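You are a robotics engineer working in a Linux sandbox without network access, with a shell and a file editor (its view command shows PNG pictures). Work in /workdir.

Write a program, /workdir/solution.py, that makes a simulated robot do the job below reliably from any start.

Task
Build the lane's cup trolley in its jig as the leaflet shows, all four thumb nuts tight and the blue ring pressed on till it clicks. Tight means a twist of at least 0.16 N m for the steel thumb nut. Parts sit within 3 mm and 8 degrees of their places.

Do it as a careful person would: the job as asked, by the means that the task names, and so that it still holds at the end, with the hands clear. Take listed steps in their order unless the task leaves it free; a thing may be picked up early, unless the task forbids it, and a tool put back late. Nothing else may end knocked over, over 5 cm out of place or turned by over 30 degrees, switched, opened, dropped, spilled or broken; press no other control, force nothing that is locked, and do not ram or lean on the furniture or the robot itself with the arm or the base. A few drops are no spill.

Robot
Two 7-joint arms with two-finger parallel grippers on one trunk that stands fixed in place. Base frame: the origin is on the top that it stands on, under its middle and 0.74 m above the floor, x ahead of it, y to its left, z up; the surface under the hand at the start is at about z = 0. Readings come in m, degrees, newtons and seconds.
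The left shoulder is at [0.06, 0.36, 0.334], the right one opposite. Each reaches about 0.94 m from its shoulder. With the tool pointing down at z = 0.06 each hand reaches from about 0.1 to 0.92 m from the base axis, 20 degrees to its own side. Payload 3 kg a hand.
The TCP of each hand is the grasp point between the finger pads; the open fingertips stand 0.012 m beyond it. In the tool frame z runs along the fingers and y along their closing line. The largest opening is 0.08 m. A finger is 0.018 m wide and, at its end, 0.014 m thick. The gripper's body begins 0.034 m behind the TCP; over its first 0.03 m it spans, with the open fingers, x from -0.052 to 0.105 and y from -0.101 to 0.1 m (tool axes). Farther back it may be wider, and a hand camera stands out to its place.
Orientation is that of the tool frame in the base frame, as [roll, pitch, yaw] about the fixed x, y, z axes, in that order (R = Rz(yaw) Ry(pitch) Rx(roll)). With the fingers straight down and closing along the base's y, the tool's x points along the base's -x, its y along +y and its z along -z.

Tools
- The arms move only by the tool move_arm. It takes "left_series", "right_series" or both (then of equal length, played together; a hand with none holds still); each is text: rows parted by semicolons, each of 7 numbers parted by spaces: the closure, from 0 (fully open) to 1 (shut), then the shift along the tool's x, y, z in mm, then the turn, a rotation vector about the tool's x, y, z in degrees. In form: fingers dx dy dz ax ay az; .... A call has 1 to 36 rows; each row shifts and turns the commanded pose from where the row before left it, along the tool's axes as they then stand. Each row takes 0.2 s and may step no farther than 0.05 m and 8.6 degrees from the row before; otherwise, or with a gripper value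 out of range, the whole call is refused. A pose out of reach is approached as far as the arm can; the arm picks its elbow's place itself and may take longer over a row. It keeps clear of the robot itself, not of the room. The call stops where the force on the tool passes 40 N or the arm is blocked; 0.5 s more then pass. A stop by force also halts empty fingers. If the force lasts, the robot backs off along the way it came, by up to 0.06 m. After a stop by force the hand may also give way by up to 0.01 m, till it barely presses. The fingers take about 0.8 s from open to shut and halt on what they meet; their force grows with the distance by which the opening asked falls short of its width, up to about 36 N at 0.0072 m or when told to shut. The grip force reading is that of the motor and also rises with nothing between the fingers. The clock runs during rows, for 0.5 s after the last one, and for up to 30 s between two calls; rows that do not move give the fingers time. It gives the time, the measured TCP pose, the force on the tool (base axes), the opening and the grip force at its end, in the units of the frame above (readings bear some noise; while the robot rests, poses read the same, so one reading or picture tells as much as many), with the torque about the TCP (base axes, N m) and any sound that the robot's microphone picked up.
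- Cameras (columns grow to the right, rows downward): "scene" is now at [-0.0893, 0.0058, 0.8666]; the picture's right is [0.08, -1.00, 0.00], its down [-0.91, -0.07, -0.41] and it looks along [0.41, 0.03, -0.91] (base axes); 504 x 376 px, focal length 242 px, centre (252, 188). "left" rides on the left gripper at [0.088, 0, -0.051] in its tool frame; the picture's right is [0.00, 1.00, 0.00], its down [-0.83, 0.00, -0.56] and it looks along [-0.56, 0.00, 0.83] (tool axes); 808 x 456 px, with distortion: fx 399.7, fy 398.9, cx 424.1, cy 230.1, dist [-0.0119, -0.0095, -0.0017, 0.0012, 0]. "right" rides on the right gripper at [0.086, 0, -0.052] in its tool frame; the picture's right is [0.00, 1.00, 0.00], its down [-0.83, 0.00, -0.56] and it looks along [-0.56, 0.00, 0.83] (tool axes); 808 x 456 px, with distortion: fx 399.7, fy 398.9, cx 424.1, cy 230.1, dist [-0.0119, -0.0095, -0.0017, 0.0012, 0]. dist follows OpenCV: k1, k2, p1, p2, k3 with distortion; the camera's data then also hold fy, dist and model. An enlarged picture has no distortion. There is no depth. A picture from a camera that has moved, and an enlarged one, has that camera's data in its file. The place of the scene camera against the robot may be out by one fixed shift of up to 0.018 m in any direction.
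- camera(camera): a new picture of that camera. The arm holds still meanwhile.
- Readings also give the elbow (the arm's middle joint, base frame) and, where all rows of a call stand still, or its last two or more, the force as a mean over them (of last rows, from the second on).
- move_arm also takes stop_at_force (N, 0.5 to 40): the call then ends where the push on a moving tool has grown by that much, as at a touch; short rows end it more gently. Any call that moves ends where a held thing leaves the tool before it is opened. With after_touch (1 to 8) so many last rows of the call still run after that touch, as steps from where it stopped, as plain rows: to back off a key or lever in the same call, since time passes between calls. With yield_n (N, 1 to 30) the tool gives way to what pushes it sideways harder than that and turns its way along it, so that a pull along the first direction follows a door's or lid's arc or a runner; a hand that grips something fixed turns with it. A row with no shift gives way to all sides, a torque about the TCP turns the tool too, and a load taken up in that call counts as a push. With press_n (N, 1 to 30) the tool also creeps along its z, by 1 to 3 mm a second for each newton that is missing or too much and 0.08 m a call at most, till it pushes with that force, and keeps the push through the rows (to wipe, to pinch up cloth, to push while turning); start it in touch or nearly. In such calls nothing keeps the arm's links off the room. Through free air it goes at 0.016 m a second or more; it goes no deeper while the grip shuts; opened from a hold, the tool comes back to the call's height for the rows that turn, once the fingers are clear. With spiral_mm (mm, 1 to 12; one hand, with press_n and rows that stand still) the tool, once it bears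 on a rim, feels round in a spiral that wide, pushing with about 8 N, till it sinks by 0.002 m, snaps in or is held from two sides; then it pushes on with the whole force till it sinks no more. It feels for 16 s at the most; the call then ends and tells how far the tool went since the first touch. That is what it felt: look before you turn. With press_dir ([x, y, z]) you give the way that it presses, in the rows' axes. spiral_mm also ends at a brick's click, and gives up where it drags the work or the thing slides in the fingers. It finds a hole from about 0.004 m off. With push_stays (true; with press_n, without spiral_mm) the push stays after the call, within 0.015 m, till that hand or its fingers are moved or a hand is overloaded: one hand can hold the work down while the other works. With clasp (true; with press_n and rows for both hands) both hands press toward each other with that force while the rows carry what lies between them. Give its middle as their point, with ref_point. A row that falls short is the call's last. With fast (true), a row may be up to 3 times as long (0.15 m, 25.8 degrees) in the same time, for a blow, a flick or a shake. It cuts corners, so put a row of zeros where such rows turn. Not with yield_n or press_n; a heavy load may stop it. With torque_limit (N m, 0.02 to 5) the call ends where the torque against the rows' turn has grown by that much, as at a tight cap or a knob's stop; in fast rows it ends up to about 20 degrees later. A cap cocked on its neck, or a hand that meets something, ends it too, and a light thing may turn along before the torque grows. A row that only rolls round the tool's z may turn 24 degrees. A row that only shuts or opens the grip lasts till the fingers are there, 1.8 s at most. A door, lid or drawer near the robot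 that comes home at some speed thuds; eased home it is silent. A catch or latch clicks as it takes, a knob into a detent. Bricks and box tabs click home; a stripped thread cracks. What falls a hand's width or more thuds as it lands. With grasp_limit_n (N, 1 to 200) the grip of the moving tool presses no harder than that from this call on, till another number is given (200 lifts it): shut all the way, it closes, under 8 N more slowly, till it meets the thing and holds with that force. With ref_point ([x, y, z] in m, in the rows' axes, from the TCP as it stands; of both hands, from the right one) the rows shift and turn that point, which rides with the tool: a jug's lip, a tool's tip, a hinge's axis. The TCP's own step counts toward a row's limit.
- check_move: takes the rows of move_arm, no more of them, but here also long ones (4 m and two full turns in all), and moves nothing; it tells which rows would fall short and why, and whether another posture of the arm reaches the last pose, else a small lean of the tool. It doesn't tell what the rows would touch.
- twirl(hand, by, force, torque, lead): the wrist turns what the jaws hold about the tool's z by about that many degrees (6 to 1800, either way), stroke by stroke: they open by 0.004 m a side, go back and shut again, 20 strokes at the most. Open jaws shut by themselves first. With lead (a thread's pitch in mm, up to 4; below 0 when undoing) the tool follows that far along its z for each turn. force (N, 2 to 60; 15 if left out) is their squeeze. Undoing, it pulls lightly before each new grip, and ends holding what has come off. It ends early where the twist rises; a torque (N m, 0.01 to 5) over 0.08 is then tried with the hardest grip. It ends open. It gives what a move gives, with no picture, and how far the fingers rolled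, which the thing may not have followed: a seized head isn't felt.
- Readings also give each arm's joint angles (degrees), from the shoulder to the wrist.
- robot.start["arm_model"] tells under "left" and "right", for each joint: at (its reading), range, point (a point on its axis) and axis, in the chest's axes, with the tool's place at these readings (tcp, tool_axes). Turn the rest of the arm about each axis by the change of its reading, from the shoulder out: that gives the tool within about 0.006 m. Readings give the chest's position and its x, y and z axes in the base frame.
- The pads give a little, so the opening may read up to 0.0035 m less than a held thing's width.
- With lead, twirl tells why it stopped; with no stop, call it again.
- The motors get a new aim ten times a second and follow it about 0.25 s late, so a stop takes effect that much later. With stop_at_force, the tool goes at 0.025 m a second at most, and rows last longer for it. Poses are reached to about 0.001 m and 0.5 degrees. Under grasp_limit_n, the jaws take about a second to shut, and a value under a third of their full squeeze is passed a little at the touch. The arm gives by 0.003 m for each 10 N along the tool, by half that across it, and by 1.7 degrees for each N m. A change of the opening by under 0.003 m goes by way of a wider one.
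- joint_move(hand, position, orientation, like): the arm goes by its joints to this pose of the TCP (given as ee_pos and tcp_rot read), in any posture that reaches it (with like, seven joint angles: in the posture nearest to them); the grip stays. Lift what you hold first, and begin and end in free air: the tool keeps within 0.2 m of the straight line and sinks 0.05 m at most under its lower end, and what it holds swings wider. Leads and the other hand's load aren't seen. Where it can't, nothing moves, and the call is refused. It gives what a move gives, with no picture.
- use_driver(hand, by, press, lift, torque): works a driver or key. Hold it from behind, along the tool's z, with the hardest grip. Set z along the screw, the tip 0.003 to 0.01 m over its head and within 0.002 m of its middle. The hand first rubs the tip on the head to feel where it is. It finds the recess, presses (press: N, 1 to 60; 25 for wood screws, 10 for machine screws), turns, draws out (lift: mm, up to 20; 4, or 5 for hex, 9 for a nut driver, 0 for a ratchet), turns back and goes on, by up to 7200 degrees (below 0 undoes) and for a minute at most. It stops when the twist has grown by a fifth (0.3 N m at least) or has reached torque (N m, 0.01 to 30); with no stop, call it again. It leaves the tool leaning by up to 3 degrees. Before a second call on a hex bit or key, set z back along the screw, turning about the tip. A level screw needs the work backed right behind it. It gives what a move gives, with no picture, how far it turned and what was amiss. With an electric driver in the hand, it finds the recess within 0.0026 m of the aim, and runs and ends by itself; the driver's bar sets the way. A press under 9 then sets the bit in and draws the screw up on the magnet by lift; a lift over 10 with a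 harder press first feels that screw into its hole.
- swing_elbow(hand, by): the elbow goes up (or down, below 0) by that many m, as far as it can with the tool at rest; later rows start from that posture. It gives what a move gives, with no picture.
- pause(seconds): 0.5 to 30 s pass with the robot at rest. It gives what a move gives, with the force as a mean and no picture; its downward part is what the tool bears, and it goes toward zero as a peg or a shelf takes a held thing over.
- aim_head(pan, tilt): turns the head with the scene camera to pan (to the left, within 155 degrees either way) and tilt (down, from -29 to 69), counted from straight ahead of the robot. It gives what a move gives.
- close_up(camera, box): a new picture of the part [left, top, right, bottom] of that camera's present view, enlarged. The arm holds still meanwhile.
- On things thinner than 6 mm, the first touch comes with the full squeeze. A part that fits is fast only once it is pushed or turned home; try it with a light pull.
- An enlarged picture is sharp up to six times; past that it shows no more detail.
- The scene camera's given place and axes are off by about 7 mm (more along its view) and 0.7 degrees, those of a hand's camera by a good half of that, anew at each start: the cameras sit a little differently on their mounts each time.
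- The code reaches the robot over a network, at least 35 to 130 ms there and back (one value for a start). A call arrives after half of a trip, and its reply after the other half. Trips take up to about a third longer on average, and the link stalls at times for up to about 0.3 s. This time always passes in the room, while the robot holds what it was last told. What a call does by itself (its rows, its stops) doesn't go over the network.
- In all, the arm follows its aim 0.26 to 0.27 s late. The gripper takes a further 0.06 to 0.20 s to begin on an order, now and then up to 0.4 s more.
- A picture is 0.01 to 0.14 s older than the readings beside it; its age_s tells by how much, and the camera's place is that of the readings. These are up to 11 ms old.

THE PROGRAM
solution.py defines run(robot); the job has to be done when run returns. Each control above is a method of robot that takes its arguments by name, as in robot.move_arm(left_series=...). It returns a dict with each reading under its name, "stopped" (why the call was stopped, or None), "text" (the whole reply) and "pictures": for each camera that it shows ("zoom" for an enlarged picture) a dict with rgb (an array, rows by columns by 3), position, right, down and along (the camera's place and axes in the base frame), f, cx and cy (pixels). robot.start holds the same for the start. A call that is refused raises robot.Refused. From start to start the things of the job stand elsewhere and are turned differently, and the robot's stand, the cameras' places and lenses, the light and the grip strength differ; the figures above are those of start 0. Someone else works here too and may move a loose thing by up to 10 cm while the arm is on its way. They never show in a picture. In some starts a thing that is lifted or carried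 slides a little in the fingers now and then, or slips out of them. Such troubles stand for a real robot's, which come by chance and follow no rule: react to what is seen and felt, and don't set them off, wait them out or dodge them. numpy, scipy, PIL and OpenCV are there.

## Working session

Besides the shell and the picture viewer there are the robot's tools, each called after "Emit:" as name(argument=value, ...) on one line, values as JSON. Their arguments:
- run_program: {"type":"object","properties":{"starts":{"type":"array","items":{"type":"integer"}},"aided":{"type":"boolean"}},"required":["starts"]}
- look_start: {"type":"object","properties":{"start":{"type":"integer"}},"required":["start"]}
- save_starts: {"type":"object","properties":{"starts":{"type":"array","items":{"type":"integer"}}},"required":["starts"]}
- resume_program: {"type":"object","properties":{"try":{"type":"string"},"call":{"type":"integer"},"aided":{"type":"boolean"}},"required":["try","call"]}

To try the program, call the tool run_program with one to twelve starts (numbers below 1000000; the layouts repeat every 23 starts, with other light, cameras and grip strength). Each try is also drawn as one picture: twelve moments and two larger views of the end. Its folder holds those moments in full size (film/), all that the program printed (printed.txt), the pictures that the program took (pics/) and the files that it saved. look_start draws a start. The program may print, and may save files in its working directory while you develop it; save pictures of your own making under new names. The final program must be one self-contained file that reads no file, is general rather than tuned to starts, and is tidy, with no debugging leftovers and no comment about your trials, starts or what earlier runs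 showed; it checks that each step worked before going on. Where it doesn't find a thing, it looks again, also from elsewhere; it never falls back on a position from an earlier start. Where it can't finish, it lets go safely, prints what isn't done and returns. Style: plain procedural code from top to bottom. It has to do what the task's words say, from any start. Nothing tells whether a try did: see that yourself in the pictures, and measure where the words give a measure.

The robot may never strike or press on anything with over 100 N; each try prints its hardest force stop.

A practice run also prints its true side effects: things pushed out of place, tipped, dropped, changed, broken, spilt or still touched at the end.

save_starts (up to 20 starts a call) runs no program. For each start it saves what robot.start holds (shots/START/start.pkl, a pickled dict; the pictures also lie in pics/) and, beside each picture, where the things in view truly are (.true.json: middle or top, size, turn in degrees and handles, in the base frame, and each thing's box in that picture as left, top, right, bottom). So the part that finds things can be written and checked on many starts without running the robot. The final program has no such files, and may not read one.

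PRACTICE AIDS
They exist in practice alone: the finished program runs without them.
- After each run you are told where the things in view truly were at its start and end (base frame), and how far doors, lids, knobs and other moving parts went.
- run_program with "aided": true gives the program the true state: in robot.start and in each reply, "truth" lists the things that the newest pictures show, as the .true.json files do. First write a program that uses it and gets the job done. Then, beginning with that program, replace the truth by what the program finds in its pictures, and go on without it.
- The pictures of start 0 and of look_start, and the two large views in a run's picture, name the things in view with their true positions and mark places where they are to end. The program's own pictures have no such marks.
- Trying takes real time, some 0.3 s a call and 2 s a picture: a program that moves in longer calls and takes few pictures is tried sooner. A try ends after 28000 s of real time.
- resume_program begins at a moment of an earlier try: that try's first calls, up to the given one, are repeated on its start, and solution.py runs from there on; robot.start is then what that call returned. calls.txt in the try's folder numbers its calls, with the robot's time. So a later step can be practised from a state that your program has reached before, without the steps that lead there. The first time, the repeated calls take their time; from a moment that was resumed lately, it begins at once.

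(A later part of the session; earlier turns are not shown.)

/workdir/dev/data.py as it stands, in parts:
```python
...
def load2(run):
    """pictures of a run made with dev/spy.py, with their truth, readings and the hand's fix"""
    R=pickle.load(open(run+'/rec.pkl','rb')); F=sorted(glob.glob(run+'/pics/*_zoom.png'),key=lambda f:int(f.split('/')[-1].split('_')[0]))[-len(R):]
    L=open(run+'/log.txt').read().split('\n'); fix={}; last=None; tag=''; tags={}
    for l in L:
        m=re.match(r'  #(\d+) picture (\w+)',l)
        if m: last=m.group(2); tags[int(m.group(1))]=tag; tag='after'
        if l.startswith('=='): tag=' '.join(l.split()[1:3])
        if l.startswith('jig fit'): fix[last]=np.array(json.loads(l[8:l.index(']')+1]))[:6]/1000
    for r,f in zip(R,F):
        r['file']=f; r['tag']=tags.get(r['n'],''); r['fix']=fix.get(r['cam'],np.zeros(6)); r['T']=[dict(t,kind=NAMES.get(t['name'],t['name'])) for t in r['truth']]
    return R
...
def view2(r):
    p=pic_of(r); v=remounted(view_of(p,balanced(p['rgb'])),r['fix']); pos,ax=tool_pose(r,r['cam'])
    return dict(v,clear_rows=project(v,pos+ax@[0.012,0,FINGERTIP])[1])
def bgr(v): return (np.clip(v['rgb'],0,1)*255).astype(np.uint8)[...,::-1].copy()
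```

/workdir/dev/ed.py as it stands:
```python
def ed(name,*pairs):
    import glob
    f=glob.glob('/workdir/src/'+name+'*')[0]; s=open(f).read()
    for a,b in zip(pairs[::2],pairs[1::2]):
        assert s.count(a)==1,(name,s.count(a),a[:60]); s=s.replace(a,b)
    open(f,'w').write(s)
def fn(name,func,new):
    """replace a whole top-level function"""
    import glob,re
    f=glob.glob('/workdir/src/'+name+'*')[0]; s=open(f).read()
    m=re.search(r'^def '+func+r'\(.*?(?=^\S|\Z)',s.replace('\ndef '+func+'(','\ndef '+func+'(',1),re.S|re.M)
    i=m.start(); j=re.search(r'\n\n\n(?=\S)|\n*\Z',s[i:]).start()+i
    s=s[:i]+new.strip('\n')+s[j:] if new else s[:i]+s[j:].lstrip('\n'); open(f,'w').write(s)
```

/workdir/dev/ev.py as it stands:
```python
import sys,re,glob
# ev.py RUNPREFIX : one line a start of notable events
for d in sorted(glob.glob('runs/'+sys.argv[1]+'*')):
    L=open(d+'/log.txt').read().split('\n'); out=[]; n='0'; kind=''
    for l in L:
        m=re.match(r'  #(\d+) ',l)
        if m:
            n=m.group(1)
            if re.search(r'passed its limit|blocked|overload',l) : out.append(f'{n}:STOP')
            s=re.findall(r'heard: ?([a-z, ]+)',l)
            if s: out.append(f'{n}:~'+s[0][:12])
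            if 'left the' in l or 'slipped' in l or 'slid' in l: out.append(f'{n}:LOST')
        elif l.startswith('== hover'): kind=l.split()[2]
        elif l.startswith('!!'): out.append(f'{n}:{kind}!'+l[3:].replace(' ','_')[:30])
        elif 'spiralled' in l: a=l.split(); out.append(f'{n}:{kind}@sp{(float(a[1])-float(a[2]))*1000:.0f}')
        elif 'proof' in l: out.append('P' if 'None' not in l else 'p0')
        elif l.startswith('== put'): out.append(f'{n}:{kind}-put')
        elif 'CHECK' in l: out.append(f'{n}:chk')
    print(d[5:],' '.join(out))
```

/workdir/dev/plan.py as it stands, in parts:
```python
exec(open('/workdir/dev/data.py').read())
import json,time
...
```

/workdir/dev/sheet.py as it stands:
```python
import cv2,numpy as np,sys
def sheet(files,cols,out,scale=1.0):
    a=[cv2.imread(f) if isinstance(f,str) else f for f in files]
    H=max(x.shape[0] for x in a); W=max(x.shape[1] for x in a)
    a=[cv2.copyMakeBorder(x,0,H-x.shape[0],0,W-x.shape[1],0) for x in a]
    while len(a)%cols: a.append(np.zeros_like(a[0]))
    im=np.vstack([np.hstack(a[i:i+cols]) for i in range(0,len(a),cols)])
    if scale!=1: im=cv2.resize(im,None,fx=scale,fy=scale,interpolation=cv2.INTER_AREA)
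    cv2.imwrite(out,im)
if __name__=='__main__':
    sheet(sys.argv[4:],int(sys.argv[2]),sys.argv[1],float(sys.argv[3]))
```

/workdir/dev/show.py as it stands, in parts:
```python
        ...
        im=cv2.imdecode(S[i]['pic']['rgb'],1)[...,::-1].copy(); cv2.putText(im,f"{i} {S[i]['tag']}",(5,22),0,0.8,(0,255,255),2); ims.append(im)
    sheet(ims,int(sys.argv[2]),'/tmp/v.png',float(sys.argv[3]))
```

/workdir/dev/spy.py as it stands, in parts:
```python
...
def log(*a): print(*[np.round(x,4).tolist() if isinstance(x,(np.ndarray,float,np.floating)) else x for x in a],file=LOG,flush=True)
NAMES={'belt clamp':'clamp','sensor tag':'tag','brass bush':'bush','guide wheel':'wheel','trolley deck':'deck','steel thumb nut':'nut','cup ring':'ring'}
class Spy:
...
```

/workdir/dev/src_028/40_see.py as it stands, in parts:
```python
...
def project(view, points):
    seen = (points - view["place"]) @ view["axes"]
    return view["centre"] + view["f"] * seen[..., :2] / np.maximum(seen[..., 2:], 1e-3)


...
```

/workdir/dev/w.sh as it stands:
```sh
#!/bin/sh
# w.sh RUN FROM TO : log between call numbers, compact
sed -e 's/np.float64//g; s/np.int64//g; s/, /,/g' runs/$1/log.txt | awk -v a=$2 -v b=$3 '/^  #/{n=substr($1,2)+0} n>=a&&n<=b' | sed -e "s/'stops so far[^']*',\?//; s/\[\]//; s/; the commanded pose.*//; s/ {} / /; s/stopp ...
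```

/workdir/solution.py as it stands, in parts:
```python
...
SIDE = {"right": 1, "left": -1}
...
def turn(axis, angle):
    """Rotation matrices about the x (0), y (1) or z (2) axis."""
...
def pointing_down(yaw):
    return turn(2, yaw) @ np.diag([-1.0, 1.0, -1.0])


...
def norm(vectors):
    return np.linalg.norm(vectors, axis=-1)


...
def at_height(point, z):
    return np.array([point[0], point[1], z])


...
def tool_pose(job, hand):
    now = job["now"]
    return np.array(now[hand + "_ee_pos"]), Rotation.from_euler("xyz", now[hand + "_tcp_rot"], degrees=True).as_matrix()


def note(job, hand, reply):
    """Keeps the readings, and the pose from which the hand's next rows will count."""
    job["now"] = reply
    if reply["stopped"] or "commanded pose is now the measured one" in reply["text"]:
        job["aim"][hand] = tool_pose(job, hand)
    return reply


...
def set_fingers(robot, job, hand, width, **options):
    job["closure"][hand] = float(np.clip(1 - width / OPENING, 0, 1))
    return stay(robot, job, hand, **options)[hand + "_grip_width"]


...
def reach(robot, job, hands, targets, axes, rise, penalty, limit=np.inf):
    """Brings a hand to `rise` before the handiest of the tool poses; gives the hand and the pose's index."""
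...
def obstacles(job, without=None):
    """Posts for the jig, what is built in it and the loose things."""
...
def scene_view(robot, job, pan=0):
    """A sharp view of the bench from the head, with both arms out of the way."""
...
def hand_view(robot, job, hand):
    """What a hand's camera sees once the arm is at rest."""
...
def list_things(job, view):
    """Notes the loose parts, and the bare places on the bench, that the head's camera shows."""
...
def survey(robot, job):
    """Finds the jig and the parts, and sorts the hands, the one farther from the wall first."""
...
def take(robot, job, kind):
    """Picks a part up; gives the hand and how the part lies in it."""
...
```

```bash
cd /workdir; cat > dev/x_head.py <<'EOF'
def new_job(robot):
    start = robot.start
    job = {"now": start, "closure": dict.fromkeys(SIDE, 0.0), "limits": np.array(start["arm_model"]["right"]["range"]) if "arm_model" in start else np.array([[-164.0, 164.0], [-99.0, 99.0], [-164.0, 164.0], [6.0, 174.0], [-164.0, 164.0], [-33.0, 179.0], [-209.0, 119.0]]),
           "shoulder": {'right':np.array([.06,-.36,.3338]),'left':np.array([.06,.36,.3338])},
           "leaflet": (9.0, 0.0, -90.0), "scene shift": np.zeros(3), "fix": {}, "chassis": {},
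           "things": [], "built": [], "last seen": np.array([0.35, 0.0, 0.0])}
    job["aim"] = {hand: tool_pose(job, hand) for hand in SIDE}
    return job
EOF
cat > dev/x_drop.py <<'EOF'
def run(robot):
    global known, search
    robot = Spy(robot); job = new_job(robot); survey(robot, job)
    rng=np.random.default_rng(int(robot.start['left_ee_pos'][0]*1e4))
    first=[t['foot'].copy() for t in job['things']]; T0=[t['centre'] for r in robot.rec for t in r['truth']]
    known=lambda job,kind:[t for t in job['things'] if t['kind']==kind and any(norm((t['foot']-f)[:2])<.015 for f in first)]
    def search(*a): raise RuntimeError('none left')
    used=[]
    for kind in ['deck','ring']+['nut']*4+['bush']*3+['wheel']*2+['tag','clamp']:
        try: hand,held=take(robot,job,kind)
        except RuntimeError as e: log('!! skip',kind,e); continue
        first=[f for f in first if norm((f-job['last seen'])[:2])>.02]
        spots,bare=job['bare'][:,:3],job['bare'][:,3]; posts=obstacles(job)
        room=np.minimum(bare,(norm(spots[:,None,:2]-posts[:,:2])-posts[:,3]).min(1))
        for u in used: room=np.minimum(room,norm(spots-u))
        ok=(spots[:,0]>.15)&(spots[:,0]<.62)&(np.abs(spots[:,1])<.4)
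        for spot in spots[np.argsort(-room*ok)[:30:4]]:
            axes=pointing_down(np.arange(0,360,30.))@turn(1,rng.uniform(-12,12) if kind in('deck','ring') else rng.uniform(-25,25))
            if reach(robot,job,[hand],at_height(spot,.126),axes,np.zeros(12),150)[0]: break
        used.append(spot); v=rng.uniform(-7,7,2)
        job['closure'][hand]=0.
        note(job,hand,robot.move_arm(**{hand+'_series':';'.join([f'0 {v[0]:.1f} {v[1]:.1f} 0 0 0 0']*4)})); job['aim'][hand]=tool_pose(job,hand)
        log('== drop',kind,job['aim'][hand][0])
    n=len(robot.rec); list_things(job,scene_view(robot,job))
    T={tuple(t['centre']):t for r in robot.rec[n:] for t in r['truth']}
    for c,t in T.items():
        if t['name'] in NAMES and min(norm(np.subtract(T0,c)))>.006:
            log('== dropped',NAMES[t['name']],c,t['yaw'],t['tilt']); y=rng.uniform(0,360)
            for k in range(3):
                others=np.arange(-50,51,12.5); axes=pointing_down(y+120*k+others)
                hand,_=reach(robot,job,job['hands'],at_height(np.array(c)+rng.normal(0,.004,3),.126),axes,np.abs(others),200)
                if hand: set_fingers(robot,job,hand,.04); hand_view(robot,job,hand)
EOF
cat > dev/x.sh <<'EOF'
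#!/bin/sh
cd /workdir; cat src/[1-6]*.py dev/spy.py dev/x_head.py dev/$1 > solution.py; python3 -m pyflakes solution.py | head
EOF
chmod +x dev/x.sh; dev/x.sh x_drop.py
```

```text
python3.13: No module named pyflakes
```

Emit:
run_program(starts=[0,6,15,16,17,18,19,20,21,22,25], aided=true)

```text
start 0: the program ran to its end; ended at 485 s after 336 calls; force stops 0; side effects: none; picture: runs/029_start0/film.png
truly, at the start (base frame, m): brass bush middle [0.585, 0.338, 0.013], turned -147.0 degrees; guide wheel middle [0.514, 0.218, 0.007], turned 15.0 degrees; guide wheel middle [0.286, 0.39, 0.007], turned -33.0 degrees; brass bush middle [0.595, 0.255, 0.013], turned -30.0 degrees; guide wheel middle [0.389, 0.324, 0.007], turned -100.0 degrees; guide wheel middle [0.555, 0.398, 0.007], turned -110.0 degrees; belt clamp middle [0.489, 0.301, 0.008], turned 120.0 degrees; sensor tag middle [0.509, 0.127, 0.01], turned -87.0 degrees; trolley deck middle [0.303, -0.076, 0.018], turned -115.0 degrees; steel thumb nut middle [0.075, 0.105, 0.007], turned -80.0 degrees; steel thumb nut middle [0.196, 0.062, 0.007], turned 2.0 degrees; steel thumb nut middle [0.262, 0.033, 0.007], turned -58.0 degrees; cup ring middle [0.198, 0.277, 0.011], turned 103.0 degrees; leaflet middle [0.572, -0.077, 0.133], turned -135.0 degrees; trolley chassis middle [0.368, 0.127, 0.034], turned -135.0 degrees
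truly, at the end (base frame, m): brass bush middle [0.22, -0.181, 0.013], turned 96.0 degrees; guide wheel middle [0.514, 0.218, 0.007], turned 15.0 degrees; brass bush middle [0.154, 0.253, 0.007], turned -23.0 degrees; guide wheel middle [0.286, 0.39, 0.007], turned -33.0 degrees; brass bush middle [0.595, 0.255, 0.013], turned -30.0 degrees; guide wheel middle [0.197, -0.332, 0.012], turned -53.0 degrees; guide wheel middle [0.493, 0.1, 0.007], turned -174.0 degrees; belt clamp middle [0.597, 0.178, 0.008], turned 121.0 degrees; sensor tag middle [0.153, -0.267, 0.01], turned 112.0 degrees; trolley deck middle [0.217, -0.273, 0.008], turned -103.0 degrees; steel thumb nut middle [0.124, -0.261, 0.007], turned 161.0 degrees; steel thumb nut middle [0.155, -0.032, 0.007], turned -88.0 degrees; cup ring middle [0.387, -0.285, 0.011], turned 117.0 degrees; leaflet middle [0.572, -0.077, 0.133], turned -135.0 degrees; trolley chassis middle [0.368, 0.127, 0.034], turned -135.0 degrees

start 6: the program ran to its end; ended at 570 s after 374 calls; force stops 0; side effects: none; picture: runs/029_start6/film.png
truly, at the start (base frame, m): guide wheel middle [0.477, 0.031, 0.007], turned -138.0 degrees; brass bush middle [0.632, 0.47, 0.013], turned 137.0 degrees; guide wheel middle [0.406, 0.334, 0.007], turned 120.0 degrees; brass bush middle [0.586, 0.266, 0.013], turned 97.0 degrees; guide wheel middle [0.43, 0.067, 0.007], turned -103.0 degrees; brass bush middle [0.302, 0.251, 0.013], turned 44.0 degrees; guide wheel middle [0.687, 0.21, 0.007], turned -10.0 degrees; belt clamp middle [0.516, 0.077, 0.008], turned 21.0 degrees; sensor tag middle [0.289, 0.184, 0.01], turned -90.0 degrees; trolley deck middle [0.317, -0.091, 0.018], turned 57.0 degrees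; cup ring middle [0.175, 0.016, 0.011], turned 131.0 degrees; leaflet middle [0.565, -0.086, 0.133], turned -134.0 degrees; trolley chassis middle [0.368, 0.127, 0.034], turned -135.0 degrees
truly, at the end (base frame, m): brass bush middle [0.168, 0.409, 0.007], turned -149.0 degrees; guide wheel middle [0.3, -0.258, 0.012], turned 165.0 degrees; brass bush middle [0.632, 0.47, 0.013], turned 137.0 degrees; guide wheel middle [0.406, 0.334, 0.007], turned 120.0 degrees; brass bush middle [0.524, 0.334, 0.013], turned -172.0 degrees; guide wheel middle [0.43, 0.067, 0.007], turned -103.0 degrees; brass bush middle [0.318, 0.337, 0.013], turned 13.0 degrees; guide wheel middle [0.187, -0.3, 0.012], turned 110.0 degrees; belt clamp middle [0.69, 0.285, 0.008], turned 55.0 degrees; sensor tag middle [0.108, 0.358, 0.01], turned 60.0 degrees; trolley deck middle [0.236, -0.265, 0.008], turned 0.0 degrees; steel thumb nut middle [0.41, -0.081, 0.011], turned -42.0 degrees; steel thumb nut middle [0.208, 0.169, 0.011], turned 129.0 degrees; cup ring middle [0.33, -0.309, 0.014], turned -46.0 degrees; leaflet middle [0.565, -0.086, 0.133], turned -134.0 degrees; trolley chassis middle [0.368, 0.127, 0.034], turned -135.0 degrees

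start 15: the program ran to its end; ended at 644 s after 468 calls; force stops 1, the hardest at 40 N; side effects: none; picture: runs/029_start15/film.png
truly, at the start (base frame, m): guide wheel middle [0.601, 0.262, 0.007], turned -89.0 degrees; brass bush middle [0.523, 0.306, 0.013], turned 5.0 degrees; guide wheel middle [0.487, 0.051, 0.007], turned 41.0 degrees; guide wheel middle [0.568, 0.152, 0.007], turned 45.0 degrees; brass bush middle [0.507, 0.147, 0.013], turned -56.0 degrees; guide wheel middle [0.341, 0.314, 0.007], turned 113.0 degrees; belt clamp middle [0.392, 0.428, 0.008], turned 56.0 degrees; sensor tag middle [0.656, 0.236, 0.01], turned -124.0 degrees; trolley deck middle [0.223, 0.228, 0.008], turned -48.0 degrees; steel thumb nut middle [0.108, -0.025, 0.007], turned -178.0 degrees; steel thumb nut middle [0.45, -0.011, 0.007], turned 77.0 degrees; cup ring middle [0.314, -0.12, 0.011], turned 34.0 degrees; leaflet middle [0.572, -0.077, 0.133], turned -135.0 degrees; trolley chassis middle [0.368, 0.127, 0.034], turned -135.0 degrees
truly, at the end (base frame, m): brass bush middle [0.185, -0.151, 0.007], turned 164.0 degrees; guide wheel middle [0.275, -0.39, 0.007], turned -89.0 degrees; brass bush middle [0.523, 0.306, 0.013], turned 5.0 degrees; guide wheel middle [0.487, 0.051, 0.007], turned 41.0 degrees; brass bush middle [0.421, 0.356, 0.007], turned 31.0 degrees; guide wheel middle [0.164, -0.109, 0.007], turned -14.0 degrees; brass bush middle [0.526, 0.227, 0.013], turned -39.0 degrees; guide wheel middle [0.341, 0.314, 0.007], turned 113.0 degrees; belt clamp middle [0.318, -0.224, 0.008], turned 150.0 degrees; sensor tag middle [0.314, -0.156, 0.01], turned 70.0 degrees; trolley deck middle [0.222, 0.23, 0.008],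 turned -48.0 degrees; steel thumb nut middle [0.279, -0.227, 0.007], turned -144.0 degrees; steel thumb nut middle [0.469, -0.26, 0.014], turned -168.0 degrees; steel thumb nut middle [0.473, 0.107, 0.007], turned 31.0 degrees; steel thumb nut middle [0.25, -0.277, 0.007], turned 49.0 degrees; cup ring middle [0.316, -0.114, 0.011], turned 41.0 degrees

start 16: the program ran to its end; ended at 653 s after 428 calls; force stops 0; side effects: none; picture: runs/029_start16/film.png
truly, at the start (base frame, m): brass bush middle [0.669, 0.319, 0.013], turned -49.0 degrees; guide wheel middle [0.272, 0.205, 0.007], turned -123.0 degrees; brass bush middle [0.557, 0.332, 0.013], turned -26.0 degrees; guide wheel middle [0.332, 0.394, 0.007], turned 54.0 degrees; guide wheel middle [0.549, 0.442, 0.007], turned 169.0 degrees; guide wheel middle [0.488, 0.236, 0.007], turned 51.0 degrees; belt clamp middle [0.556, 0.156, 0.008], turned 11.0 degrees; sensor tag middle [0.451, 0.329, 0.01], turned -53.0 degrees; trolley deck middle [0.458, 0.058, 0.012], turned -122.0 degrees; cup ring middle [0.14, 0.053, 0.011], turned -180.0 degrees; leaflet middle [0.572, -0.077, 0.133], turned -135.0 degrees; trolley chassis middle [0.368, 0.127, 0.034], turned -135.0 degrees
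truly, at the end (base frame, m): brass bush middle [0.158, 0.213, 0.007], turned -119.0 degrees; guide wheel middle [0.272, 0.205, 0.007], turned -123.0 degrees; brass bush middle [0.166, -0.353, 0.007], turned -11.0 degrees; guide wheel middle [0.332, 0.394, 0.007], turned 54.0 degrees; brass bush middle [0.044, 0.258, 0.007], turned -53.0 degrees; guide wheel middle [0.159, -0.068, 0.007], turned 104.0 degrees; guide wheel middle [0.201, -0.156, 0.007], turned 26.0 degrees; belt clamp middle [0.334, -0.243, 0.013], turned -32.0 degrees; sensor tag middle [0.383, -0.106, 0.007], turned -155.0 degrees; trolley deck middle [0.368, -0.302, 0.008], turned -62.0 degrees; steel thumb nut middle [0.206, -0.322, 0.007], turned 143.0 degrees; steel thumb nut middle [0.115, -0.475, 0.011], turned -12.0 degrees; steel thumb nut middle [0.538, 0.158, 0.007], turned -170.0 degrees; cup ring middle [0.153, -0.191, 0.011], turned -180.0 degrees; leaflet middle [0.572, -0.077, 0.133], turned -135.0 degrees

start 17: the program ran to its end; ended at 586 s after 375 calls; force stops 0; side effects: none; picture: runs/029_start17/film.png
truly, at the start (base frame, m): brass bush middle [0.507, 0.258, 0.013], turned 171.0 degrees; guide wheel middle [0.542, 0.362, 0.007], turned 119.0 degrees; brass bush middle [0.668, 0.254, 0.013], turned -89.0 degrees; guide wheel middle [0.642, 0.324, 0.007], turned -23.0 degrees; brass bush middle [0.448, 0.283, 0.013], turned 9.0 degrees; guide wheel middle [0.539, 0.156, 0.007], turned -76.0 degrees; brass bush middle [0.425, 0.349, 0.013], turned -39.0 degrees; guide wheel middle [0.308, 0.242, 0.007], turned 3.0 degrees; belt clamp middle [0.592, 0.252, 0.008], turned -177.0 degrees; sensor tag middle [0.348, 0.274, 0.01], turned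 173.0 degrees; trolley deck middle [0.318, -0.027, 0.014], turned -43.0 degrees; steel thumb nut middle [0.498, 0.053, 0.007], turned 159.0 degrees; cup ring middle [0.103, -0.137, 0.011], turned 144.0 degrees; leaflet middle [0.577, -0.079, 0.133], turned -134.0 degrees; trolley chassis middle [0.368, 0.127, 0.034], turned -135.0 degrees
truly, at the end (base frame, m): brass bush middle [0.114, 0.177, 0.007], turned -173.0 degrees; guide wheel middle [0.542, 0.362, 0.007], turned 119.0 degrees; brass bush middle [0.668, 0.254, 0.013], turned -89.0 degrees; guide wheel middle [0.293, -0.323, 0.007], turned -143.0 degrees; brass bush middle [0.23, -0.05, 0.013], turned -106.0 degrees; guide wheel middle [0.213, -0.324, 0.012], turned -61.0 degrees; brass bush middle [0.209, -0.181, 0.013], turned -99.0 degrees; guide wheel middle [0.308, 0.242, 0.007], turned 3.0 degrees; belt clamp middle [0.285, 0.337, 0.008], turned -1.0 degrees; sensor tag middle [0.243, 0.208, 0.007], turned 159.0 degrees; trolley deck middle [0.251, -0.273, 0.008], turned 18.0 degrees; steel thumb nut middle [0.362, -0.273, 0.011], turned -109.0 degrees; steel thumb nut middle [0.23, -0.371, 0.011], turned 70.0 degrees; steel thumb nut middle [0.052, 0.295, 0.007], turned -28.0 degrees; cup ring middle [0.381, -0.309, 0.011], turned -157.0 degrees; leaflet middle [0.577, -0.079, 0.133], turned -134.0 degrees

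start 18: the program ran to its end; ended at 627 s after 408 calls; force stops 0; side effects: none; picture: runs/029_start18/film.png
truly, at the start (base frame, m): brass bush middle [0.538, 0.287, 0.013], turned 92.0 degrees; guide wheel middle [0.505, 0.096, 0.007], turned 109.0 degrees; brass bush middle [0.547, 0.353, 0.013], turned -7.0 degrees; guide wheel middle [0.596, 0.208, 0.007], turned 166.0 degrees; guide wheel middle [0.37, 0.285, 0.007], turned -1.0 degrees; brass bush middle [0.553, 0.139, 0.013], turned 147.0 degrees; guide wheel middle [0.498, 0.177, 0.007], turned 146.0 degrees; belt clamp middle [0.536, 0.43, 0.008], turned -71.0 degrees; sensor tag middle [0.453, 0.342, 0.01], turned -155.0 degrees; trolley deck middle [0.25, -0.075, 0.018], turned -20.0 degrees; steel thumb nut middle [0.464, 0.002, 0.007], turned -44.0 degrees; cup ring middle [0.11, 0.069, 0.011], turned 143.0 degrees; leaflet middle [0.558, -0.093, 0.133], turned -137.0 degrees; trolley chassis middle [0.368, 0.127, 0.034], turned -135.0 degrees
truly, at the end (base frame, m): brass bush middle [0.296, -0.242, 0.018], turned 121.0 degrees; guide wheel middle [0.505, 0.096, 0.007], turned 109.0 degrees; brass bush middle [0.177, 0.225, 0.013], turned 164.0 degrees; guide wheel middle [0.231, -0.204, 0.007], turned 5.0 degrees; brass bush middle [0.382, 0.401, 0.013], turned 117.0 degrees; guide wheel middle [0.37, 0.285, 0.007], turned -1.0 degrees; brass bush middle [0.227, -0.342, 0.007], turned 58.0 degrees; guide wheel middle [0.393, -0.019, 0.007], turned 147.0 degrees; belt clamp middle [0.213, 0.053, 0.008], turned -67.0 degrees; sensor tag middle [0.503, 0.303, 0.01], turned -155.0 degrees; trolley deck middle [0.257, -0.272, 0.008], turned 0.0 degrees; steel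 thumb nut middle [0.217, -0.254, 0.012], turned -34.0 degrees; steel thumb nut middle [0.343, -0.309, 0.007], turned -10.0 degrees; steel thumb nut middle [0.195, -0.344, 0.011], turned -77.0 degrees; steel thumb nut middle [0.201, 0.149, 0.007], turned -52.0 degrees; cup ring middle [0.183, 0.231, 0.011], turned 95.0 degrees

start 19: the program ran to its end; ended at 539 s after 342 calls; force stops 0; side effects: none; picture: runs/029_start19/film.png
truly, at the start (base frame, m): guide wheel middle [0.635, 0.297, 0.007], turned -63.0 degrees; brass bush middle [0.578, 0.179, 0.013], turned 122.0 degrees; guide wheel middle [0.459, 0.099, 0.007], turned 20.0 degrees; guide wheel middle [0.539, 0.329, 0.007], turned -148.0 degrees; guide wheel middle [0.568, 0.407, 0.007], turned 145.0 degrees; belt clamp middle [0.411, 0.313, 0.008], turned -105.0 degrees; sensor tag middle [0.485, 0.277, 0.01], turned -66.0 degrees; trolley deck middle [0.299, -0.087, 0.018], turned -105.0 degrees; steel thumb nut middle [0.481, 0.041, 0.007], turned 46.0 degrees; cup ring middle [0.073, 0.185, 0.011], turned 31.0 degrees; leaflet middle [0.608, -0.047, 0.133], turned -135.0 degrees; trolley chassis middle [0.368, 0.127, 0.034], turned -135.0 degrees
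truly, at the end (base frame, m): guide wheel middle [0.188, -0.11, 0.007], turned -44.0 degrees; brass bush middle [0.508, -0.238, 0.009], turned 152.0 degrees; guide wheel middle [0.459, 0.099, 0.007], turned 20.0 degrees; brass bush middle [0.094, 0.27, 0.013], turned -12.0 degrees; guide wheel middle [0.423, -0.239, 0.007], turned 139.0 degrees; guide wheel middle [0.568, 0.407, 0.007], turned 145.0 degrees; belt clamp middle [0.474, -0.233, 0.01], turned 91.0 degrees; sensor tag middle [0.34, -0.341, 0.007], turned -165.0 degrees; trolley deck middle [0.217, -0.266, 0.008], turned -72.0 degrees; steel thumb nut middle [0.239, 0.32, 0.007], turned -131.0 degrees; steel thumb nut middle [0.157, 0.081, 0.007], turned -140.0 degrees; trolley chassis middle [0.368, 0.127, 0.034], turned -135.0 degrees

start 20: the program ran to its end; ended at 545 s after 376 calls; force stops 0; side effects: none; picture: runs/029_start20/film.png
truly, at the start (base frame, m): guide wheel middle [0.431, 0.269, 0.007], turned -12.0 degrees; guide wheel middle [0.723, 0.215, 0.007], turned -127.0 degrees; brass bush middle [0.539, 0.346, 0.013], turned -175.0 degrees; guide wheel middle [0.524, 0.204, 0.007], turned -154.0 degrees; brass bush middle [0.55, 0.146, 0.013], turned 54.0 degrees; guide wheel middle [0.399, 0.004, 0.007], turned 92.0 degrees; belt clamp middle [0.652, 0.268, 0.008], turned 30.0 degrees; sensor tag middle [0.506, 0.135, 0.01], turned 100.0 degrees; trolley deck middle [0.154, -0.151, 0.008], turned -55.0 degrees; steel thumb nut middle [0.359, -0.062, 0.007], turned 178.0 degrees; steel thumb nut middle [0.225, 0.08, 0.007], turned -160.0 degrees; steel thumb nut middle [0.249, -0.011, 0.007], turned 162.0 degrees; steel thumb nut middle [0.25, 0.2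, 0.007], turned -78.0 degrees; cup ring middle [0.105, 0.062, 0.011], turned -65.0 degrees; leaflet middle [0.596, -0.039, 0.133], turned -136.0 degrees; trolley chassis middle [0.368, 0.127, 0.034], turned -135.0 degrees
truly, at the end (base frame, m): brass bush middle [0.422, -0.225, 0.013], turned -11.0 degrees; guide wheel middle [0.194, 0.041, 0.007], turned 4.0 degrees; brass bush middle [0.272, 0.192, 0.007], turned 119.0 degrees; guide wheel middle [0.723, 0.215, 0.007], turned -127.0 degrees; brass bush middle [0.174, -0.305, 0.013], turned 50.0 degrees; guide wheel middle [0.297, -0.315, 0.012], turned 141.0 degrees; brass bush middle [0.55, 0.146, 0.013], turned 54.0 degrees; guide wheel middle [0.399, 0.004, 0.007], turned 92.0 degrees; belt clamp middle [0.296, 0.333, 0.008], turned 3.0 degrees; sensor tag middle [0.539, 0.085, 0.007], turned -92.0 degrees; trolley deck middle [0.328, -0.269, 0.008], turned 14.0 degrees; steel thumb nut middle [0.178, -0.14, 0.011], turned -63.0 degrees; steel thumb nut middle [0.398, -0.32, 0.007], turned -115.0 degrees; steel thumb nut middle [0.222, 0.364, 0.007], turned -170.0 degrees; steel thumb nut middle [0.175, 0.375, 0.007], turned 153.0 degrees; cup ring middle [0.249, -0.309, 0.014], turned -96.0 degrees

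start 21: the program ran to its end; ended at 579 s after 391 calls; force stops 0; side effects: none; picture: runs/029_start21/film.png
truly, at the start (base frame, m): brass bush middle [0.492, 0.218, 0.013], turned 68.0 degrees; guide wheel middle [0.582, 0.14, 0.007], turned -65.0 degrees; guide wheel middle [0.484, 0.293, 0.007], turned 20.0 degrees; guide wheel middle [0.388, 0.28, 0.007], turned -34.0 degrees; guide wheel middle [0.41, 0.05, 0.007], turned -132.0 degrees; belt clamp middle [0.59, 0.242, 0.008], turned 77.0 degrees; trolley deck middle [0.326, -0.096, 0.015], turned 38.0 degrees; cup ring middle [0.194, 0.226, 0.011], turned -46.0 degrees; leaflet middle [0.593, -0.067, 0.133], turned -135.0 degrees
truly, at the end (base frame, m): brass bush middle [0.323, 0.183, 0.013], turned -81.0 degrees; guide wheel middle [0.582, 0.14, 0.007], turned -65.0 degrees; brass bush middle [0.435, -0.006, 0.007], turned 104.0 degrees; guide wheel middle [0.164, 0.037, 0.007], turned -82.0 degrees; brass bush middle [0.543, 0.457, 0.007], turned 91.0 degrees; guide wheel middle [0.252, -0.289, 0.007], turned -53.0 degrees; brass bush middle [0.666, 0.234, 0.007], turned -113.0 degrees; guide wheel middle [0.41, 0.05, 0.007], turned -132.0 degrees; belt clamp middle [0.436, 0.226, 0.008], turned 60.0 degrees; trolley deck middle [0.365, -0.291, 0.008], turned 91.0 degrees; steel thumb nut middle [0.242, -0.381, 0.007], turned -121.0 degrees; steel thumb nut middle [0.206, -0.31, 0.007], turned 74.0 degrees; steel thumb nut middle [0.29, 0.282, 0.007], turned 179.0 degrees; cup ring middle [0.331, 0.317, 0.011], turned -47.0 degrees; trolley chassis middle [0.332, 0.092, 0.034], turned -135.0 degrees

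start 22: the program ran to its end; ended at 581 s after 415 calls; force stops 0; side effects: cart nut2 on the floor; picture: runs/029_start22/film.png
truly, at the start (base frame, m): guide wheel middle [0.282, 0.308, 0.007], turned 67.0 degrees; guide wheel middle [0.428, 0.327, 0.007], turned 111.0 degrees; brass bush middle [0.53, 0.221, 0.013], turned -164.0 degrees; guide wheel middle [0.435, 0.028, 0.007], turned 150.0 degrees; brass bush middle [0.494, 0.101, 0.013], turned 88.0 degrees; guide wheel middle [0.323, 0.41, 0.007], turned 128.0 degrees; belt clamp middle [0.613, 0.251, 0.008], turned 115.0 degrees; sensor tag middle [0.534, 0.17, 0.01], turned -97.0 degrees; trolley deck middle [0.189, -0.069, 0.014], turned -70.0 degrees; steel thumb nut middle [0.198, 0.084, 0.007], turned 136.0 degrees; cup ring middle [0.065, -0.128, 0.011], turned 25.0 degrees; leaflet middle [0.557, -0.073, 0.133], turned -139.0 degrees; trolley chassis middle [0.368, 0.127, 0.034], turned -135.0 degrees
truly, at the end (base frame, m): guide wheel middle [0.282, 0.308, 0.007], turned 67.0 degrees; brass bush middle [0.196, -0.147, 0.007], turned -116.0 degrees; guide wheel middle [0.351, -0.244, 0.007], turned -24.0 degrees; brass bush middle [0.723, 0.277, 0.007], turned -119.0 degrees; guide wheel middle [0.435, 0.028, 0.007], turned 150.0 degrees; brass bush middle [0.494, 0.101, 0.013], turned 88.0 degrees; guide wheel middle [0.609, 0.339, 0.007], turned 163.0 degrees; belt clamp middle [0.214, -0.333, 0.008], turned 16.0 degrees; sensor tag middle [0.236, -0.184, 0.007], turned -151.0 degrees; trolley deck middle [0.269, -0.277, 0.008], turned -43.0 degrees; steel thumb nut middle [0.137, -0.326, 0.007], turned -77.0 degrees; steel thumb nut middle [0.188, 0.289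, 0.007], turned 136.0 degrees; cup ring middle [0.338, -0.318, 0.015], turned -26.0 degrees; trolley chassis middle [0.368, 0.127, 0.034], turned -135.0 degrees; leaflet middle [0.559, -0.074, 0.133], turned -139.0 degrees

start 25: the program ran to its end; ended at 527 s after 335 calls; force stops 0; side effects: none; picture: runs/029_start25/film.png
truly, at the start (base frame, m): brass bush middle [0.554, 0.263, 0.013], turned -8.0 degrees; guide wheel middle [0.497, 0.206, 0.007], turned 178.0 degrees; guide wheel middle [0.381, 0.337, 0.007], turned -175.0 degrees; guide wheel middle [0.443, 0.019, 0.007], turned -160.0 degrees; brass bush middle [0.456, 0.263, 0.013], turned 10.0 degrees; guide wheel middle [0.312, 0.258, 0.007], turned 17.0 degrees; belt clamp middle [0.715, 0.198, 0.008], turned -79.0 degrees; sensor tag middle [0.625, 0.212, 0.01], turned 165.0 degrees; trolley deck middle [0.216, -0.019, 0.013], turned -146.0 degrees; steel thumb nut middle [0.398, 0.053, 0.007], turned -121.0 degrees; cup ring middle [0.086, -0.125, 0.011], turned 62.0 degrees; leaflet middle [0.558, -0.085, 0.133], turned -137.0 degrees; trolley chassis middle [0.368, 0.127, 0.034], turned -135.0 degrees
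truly, at the end (base frame, m): brass bush middle [0.163, -0.309, 0.007], turned 119.0 degrees; guide wheel middle [0.487, 0.38, 0.007], turned -115.0 degrees; brass bush middle [0.223, 0.215, 0.013], turned -63.0 degrees; guide wheel middle [0.286, -0.336, 0.007], turned 162.0 degrees; brass bush middle [0.486, 0.136, 0.013], turned -131.0 degrees; guide wheel middle [0.443, 0.019, 0.007], turned -160.0 degrees; brass bush middle [0.144, -0.313, 0.007], turned 13.0 degrees; guide wheel middle [0.312, 0.258, 0.007], turned 17.0 degrees; belt clamp middle [0.605, 0.357, 0.008], turned -60.0 degrees; sensor tag middle [0.176, -0.079, 0.007], turned 9.0 degrees; trolley deck middle [0.255, -0.274, 0.008], turned -119.0 degrees; steel thumb nut middle [0.372, -0.24, 0.011], turned -148.0 degrees; steel thumb nut middle [0.351, -0.303, 0.007], turned 0.0 degrees; steel thumb nut middle [0.465, 0.098, 0.007], turned -120.0 degrees; cup ring middle [0.166, -0.227, 0.011], turned 152.0 degrees; leaflet middle [0.558, -0.085, 0.133], turned -137.0 degrees
```

```bash
cd /workdir
python3 - <<'EOF'
import glob,re,collections,ast,numpy as np
C=collections.defaultdict(list)
for d in sorted(glob.glob('runs/029*')):
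    L=open(d+'/log.txt').read().split('\n')
    for l in L:
        if l.startswith('== dropped'):
            a=l.split(); C[a[2]].append(int(float(a[-1])))
    print(d[-7:],[l[3:50] for l in L if l.startswith('!!')])
for k,v in C.items(): print(k,sorted(v))
EOF
python3 dev/ev.py 029 | grep -o "029_start[0-9]*\|[0-9]*:STOP\|[0-9]*:LOST\|[0-9]*:chk" | tr '\n' ' '
```

```text
_start0 []
start15 ['grip failed', 'grip failed', 'grip failed', 'grip failed', 'grip failed', 'grip failed', 'grip failed', 'grip failed', 'grip failed', 'grip failed', "skip ring the ring can't be picked up", 'grip failed', 'skip nut none left']
start16 ['grip failed', 'grip failed', 'grip failed', 'grip failed', 'grip failed', 'grip failed']
start17 []
start18 ['grip failed', 'skip tag none left']
start19 []
start20 []
start21 ['grip failed']
start22 ['grip failed', 'grip failed', 'grip failed', 'grip failed', 'grip failed', 'grip failed']
start25 ['grip failed', 'skip nut none left']
_start6 []
bush [0, 0, 0, 0, 0, 0, 0, 0, 0, 0, 0, 0, 0, 0, 0, 91, 100, 100, 100, 100, 100, 100, 100, 100, 100, 100, 100, 100, 100, 100, 100, 100, 100, 100, 100]
wheel [0, 0, 0, 0, 0, 0, 0, 0, 0, 0, 0, 0, 180, 180, 180, 180, 180, 180, 180, 180, 180, 180]
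clamp [0, 0, 0, 0, 0, 0, 0, 0, 87, 90, 180]
tag [0, 0, 0, 0, 90, 90, 90, 90, 90, 90, 180]
deck [0, 0, 0, 0, 0, 0, 0, 0, 0, 0]
nut [0, 0, 0, 0, 0, 0, 0, 0, 0, 0, 0, 0, 0, 0, 0, 0, 0, 0, 0, 0, 90, 90, 90, 90, 90, 90, 90, 90, 90, 90, 90, 180, 180, 180, 180, 180]
ring [0, 0, 0, 0, 0, 0, 0, 0, 5, 6, 7]
029_start0 029_start15 115:STOP 029_start16 029_start17 029_start18 029_start19 029_start20 121:STOP 029_start21 144:LOST 029_start22 029_start25 177:LOST 029_start6 
```

```bash
cd /workdir; cat > /tmp/a.py <<'EOF'
exec(open('dev/data.py').read())
import collections
C=collections.defaultdict(list)
for d in sorted(glob.glob('runs/029*')):
    R=load2(d); T={tuple(t['centre']):t for r in R[:6] for t in r['T']}
    for t in T.values(): C[t['kind']].append(t['tilt'])
print({k:collections.Counter(v) for k,v in C.items()})
EOF
python3 /tmp/a.py; for s in 15 16 22; do echo == $s; grep -n -B7 '!! grip' runs/029_start$s/log.txt | grep -E "stop_at|hover" | sed 's/, /,/g' | cut -c1-175 | head -3; done;  dev/w.sh 029_start15 112 116 | grep -v picture;  dev/w.sh 029_start20 118 122| grep -v picture
```

```text
{'bush': Counter({0: 44}), 'wheel': Counter({0: 44}), 'clamp': Counter({0: 11}), 'tag': Counter({0: 11}), 'deck': Counter({0: 6, 9: 2, 4: 1, 6: 1, 8: 1}), 'nut': Counter({0: 44}), 'ring': Counter({0: 11})}
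== 15
75-  #65 m 96.8 l [0.3136,-0.1215,0.0224] [-179.9,-0.1,135.0] F [-0.8,0.7,1.9] T 0.02 w 0.076 0.1 [65,32,-2,126,3,22,15] {'stop_at_force': 8} ["stopped in row 8 (left hand): t
87-  #74 m 108.6 l [0.3137,-0.1214,0.0225] [-179.9,-0.1,135.0] F [-1.6,1.4,3.6] T 0.06 w 0.076 0.0 [65,32,-2,126,4,22,14] {'stop_at_force': 8} ["stopped in row 8 (left hand): 
99-  #83 m 120.2 l [0.3133,-0.1211,0.0223] [-179.9,-0.2,135.1] F [-0.8,0.4,1.4] T 0.0 w 0.076 0.2 [64,32,-2,126,2,22,15] {'stop_at_force': 8} ["stopped in row 8 (left hand): t
== 16
111-== hover nut [0.2925,-0.1989,0.0] left 0 0.0
117-  #102 m 168.9 l [0.2916,-0.1993,0.0342] [-179.9,0.0,180.0] F [-0.1,0.1,2.4] T -0.02 w 0.0382 0.1 [66,37,2,113,-2,29,69] {'stop_at_force': 8} ["stopped in row 7 (left hand
122-== hover nut [0.2914,-0.1983,0.0] left 0 0.0
== 22
116-== hover nut [0.2768,0.0109,0.0] left 8 0.0
122-  #103 m 151.1 l [0.2756,0.0107,0.0222] [-179.8,0.1,-165.1] F [-0.3,-0.2,1.4] T -0.02 w 0.0375 0.0 [34,23,16,149,-37,10,101] {'stop_at_force': 8} ["stopped in row 8 (left 
127-== hover nut [0.2751,0.0109,0.0] left 8 0.0
seen [('ring',[0.3137,-0.1212],3.2)]
   standing 3.2222 lying 2.8715 315.8115
   grip 168 126.5125 3.0 202
  #114 m 156.9 l [0.3149,-0.1203,0.0597] [-179.8,-0.2,135.0] F [0.4,0.4,0.4] T -0.02 w 0.076 0.0 
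  #115 m 159.3 l [0.3137,-0.121,0.0226] [-179.9,-0.1,135.0] F [-0.5,-0.8,1.3] T 0.0 w 0.076 0.1 {'stop_at_force': 8} ['stop 8 (left) F passed its limit at 40 N 
!! grip failed
  #116 m 160.1 l [0.3139,-0.1211,0.0227] [-179.8,-0.1,135.0] F [0.4,0.0,0.0] T 0.01 w 0.076 0.0 
  #118 m 172.4 r [0.2493,0.1993,0.0143] [-179.9,0.1,-104.9] F [-0.2,-0.1,0.3] T -0.01 w 0.0218 39.8 
  #119 m 174.2 r [0.2493,0.1995,0.1249] [-179.9,0.1,-104.9] F [0.5,0.7,-0.7] T 0.0 w 0.0218 40.2 
   held [0.0348,0.0122,14.3005]
  #120 j 177.6 r [0.2062,0.3037,0.126] [179.7,-23.3,120.4] F [-0.2,0.0,-1.2] T -0.03 w 0.0216 40.3  
  #121 m 178.7 r [0.1942,0.3077,0.1293] [179.8,-23.3,119.9] F [-0.1,-0.7,0.1] T 0.03 w 0.08 0.1 ['right hand out of reach,approached as far as the arm can: row 4 (row 4: the arm would meet t
== drop nut [0.1942,0.3077,0.1293]
  #122 j 181.7 r [0.2068,0.144,0.1246] [179.8,0.1,149.9] F [-0.1,0.0,0.4] T -0.01 w 0.08 0.1  
== hover bush [0.2064,0.1447,0.0] right 176 0.0
```

```bash
cd /workdir; cat > /tmp/a.py <<'EOF'
exec(open('dev/data.py').read())
ims=[]
for s,n in ((15,62),(16,100),(22,101),(18,0)):
    R=load2(f'runs/029_start{s}')
    if s==18:
        L=open(f'runs/029_start{s}/log.txt').read(); n=int(re.findall(r'#(\d+) picture',L[:L.index('!! grip')])[-1])
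    r=min(R,key=lambda r:abs(r['n']-n)); ims.append(cv2.imread(r['file'])); print(s,r['n'],r['tag'],[(t['kind'],t['centre'],t['tilt']) for t in r['T']][:4])
cv2.imwrite('/tmp/v.png',np.vstack([np.hstack(ims[:2]),np.hstack(ims[2:4])]))
EOF
python3 /tmp/a.py
```

```text
15 63 hover ring [('wheel', [0.601, 0.262, 0.007], 0), ('bush', [0.523, 0.306, 0.013], 0), ('wheel', [0.487, 0.051, 0.007], 0), ('wheel', [0.568, 0.152, 0.007], 0)]
16 100 hover nut [('bush', [0.669, 0.319, 0.013], 0), ('wheel', [0.272, 0.205, 0.007], 0), ('bush', [0.557, 0.332, 0.013], 0), ('wheel', [0.332, 0.394, 0.007], 0)]
22 101 hover nut [('bush', [0.243, 0.214, 0.013], 0), ('wheel', [0.282, 0.308, 0.007], 0), ('bush', [0.345, 0.274, 0.013], 0), ('wheel', [0.428, 0.327, 0.007], 0)]
18 181 hover tag [('bush', [0.296, -0.242, 0.018], 0), ('wheel', [0.505, 0.096, 0.007], 0), ('bush', [0.177, 0.225, 0.013], 0), ('wheel', [0.231, -0.204, 0.007], 180)]
```

View /tmp/v.png

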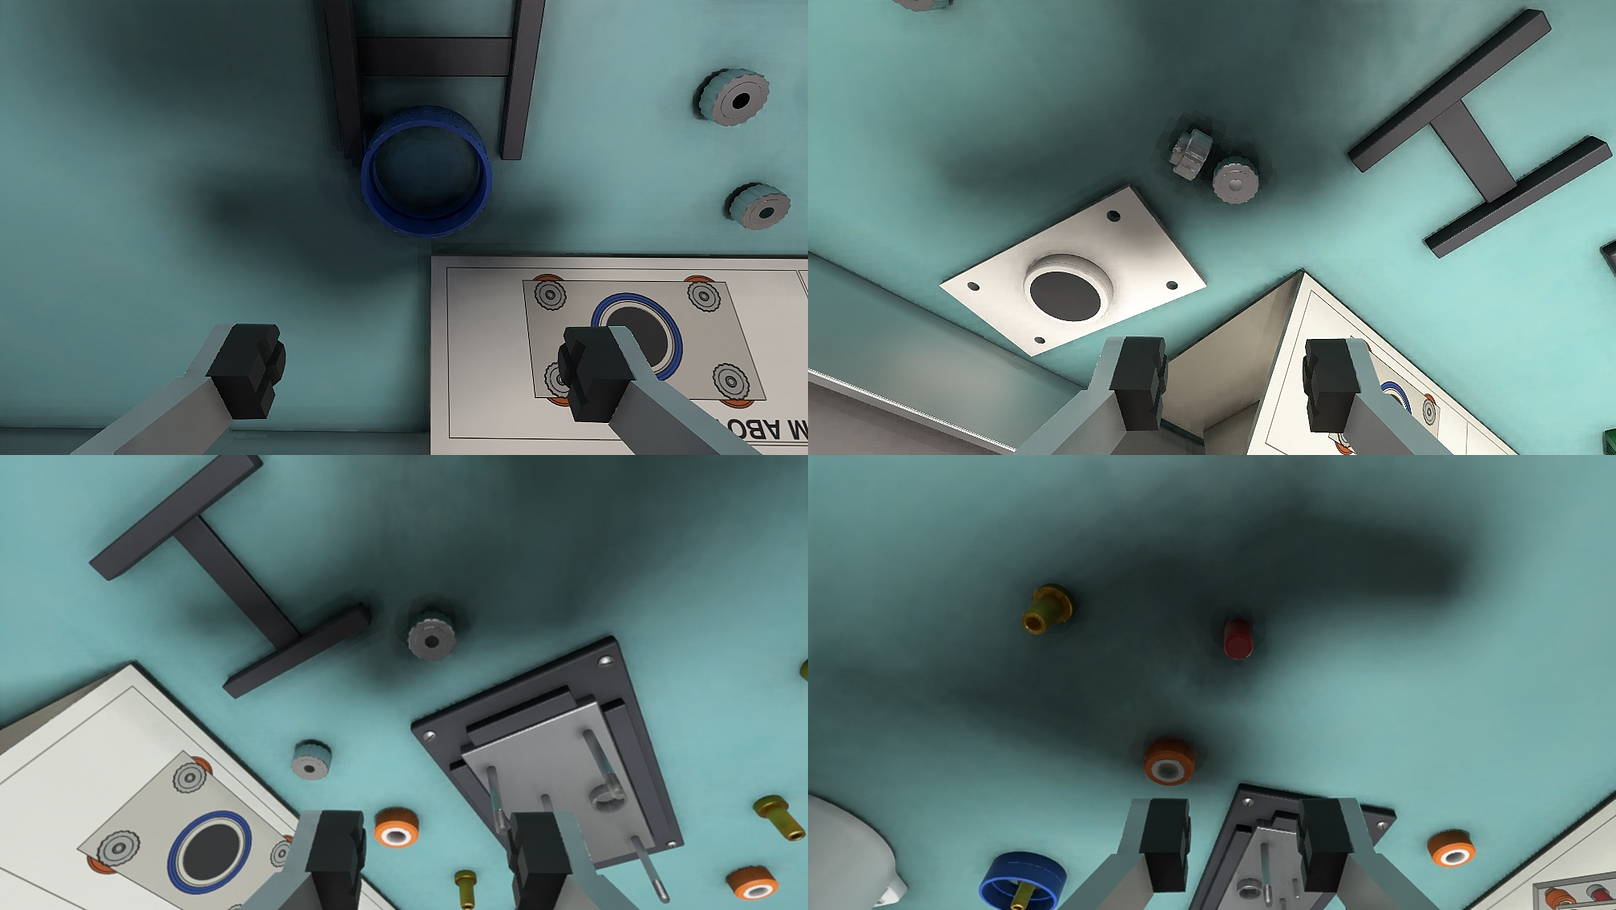

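```bash
cd /workdir; cat > dev/drops.py <<'EOF'
exec(open('/workdir/dev/data.py').read())
import os,ast
def drops():
    """(start, kind, centre, yaw, tilt, [records])"""
    out=[]
    for d in sorted(glob.glob('/workdir/runs/029*')):
        R={r['n']:r for r in load2(d)}; cur=None
        for l in open(d+'/log.txt'):
            if l.startswith('== dropped'):
                a=l.split(); cur=(int(d.split('start')[1]),a[2],np.array(ast.literal_eval(l[l.index('('):l.index(')')+1])),float(a[-2]),float(a[-1]),[]); out.append(cur)
            m=re.match(r'  #(\d+) picture (left|right)',l)
            if m and cur: cur[5].append(R[int(m.group(1))])
    return [o for o in out if o[5]]
def crop(v,c,half=45,size=130,im=None):
    im=cv2.copyMakeBorder(bgr(v) if im is None else im,200,200,200,200,0); p=project(v,c).astype(int).clip(-100,900)+200
    return cv2.resize(im[p[1]-half:p[1]+half,p[0]-half:p[0]+half],(size,size),interpolation=cv2.INTER_CUBIC)
def mosaic(ims,cols=12,f='/tmp/v.png'):
    ims=ims+[ims[0]*0]*(-len(ims)%cols); cv2.imwrite(f,np.vstack([np.hstack(ims[i:i+cols]) for i in range(0,len(ims),cols)]))
EOF
cat > /tmp/a.py <<'EOF'
exec(open('dev/drops.py').read())
D=drops(); ims=[]
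for kind,tilt,n in (('nut',0,4),('nut',90,8),('nut',180,4),('wheel',0,2),('wheel',180,2),('tag',0,1),('tag',180,1),('tag',90,2),('clamp',0,1),('clamp',180,1),('clamp',90,1),('ring',0,1)):
    X=[d for d in D if d[1]==kind and d[4]==tilt]; X.sort(key=lambda d:-len(d[5]))
    for d in X[:n]:
        for r in (d[5]*3)[:3]:
            im=crop(view2(r),d[2],{'nut':38,'tag':38,'wheel':48}.get(kind,80)); im=(255*(im/255.)**.7).astype(np.uint8); cv2.putText(im,f'{d[0]} t{tilt}',(2,12),0,.4,(0,0,255)); ims.append(im)
mosaic(ims)
EOF
python3 /tmp/a.py
```

```text
(no output)
```

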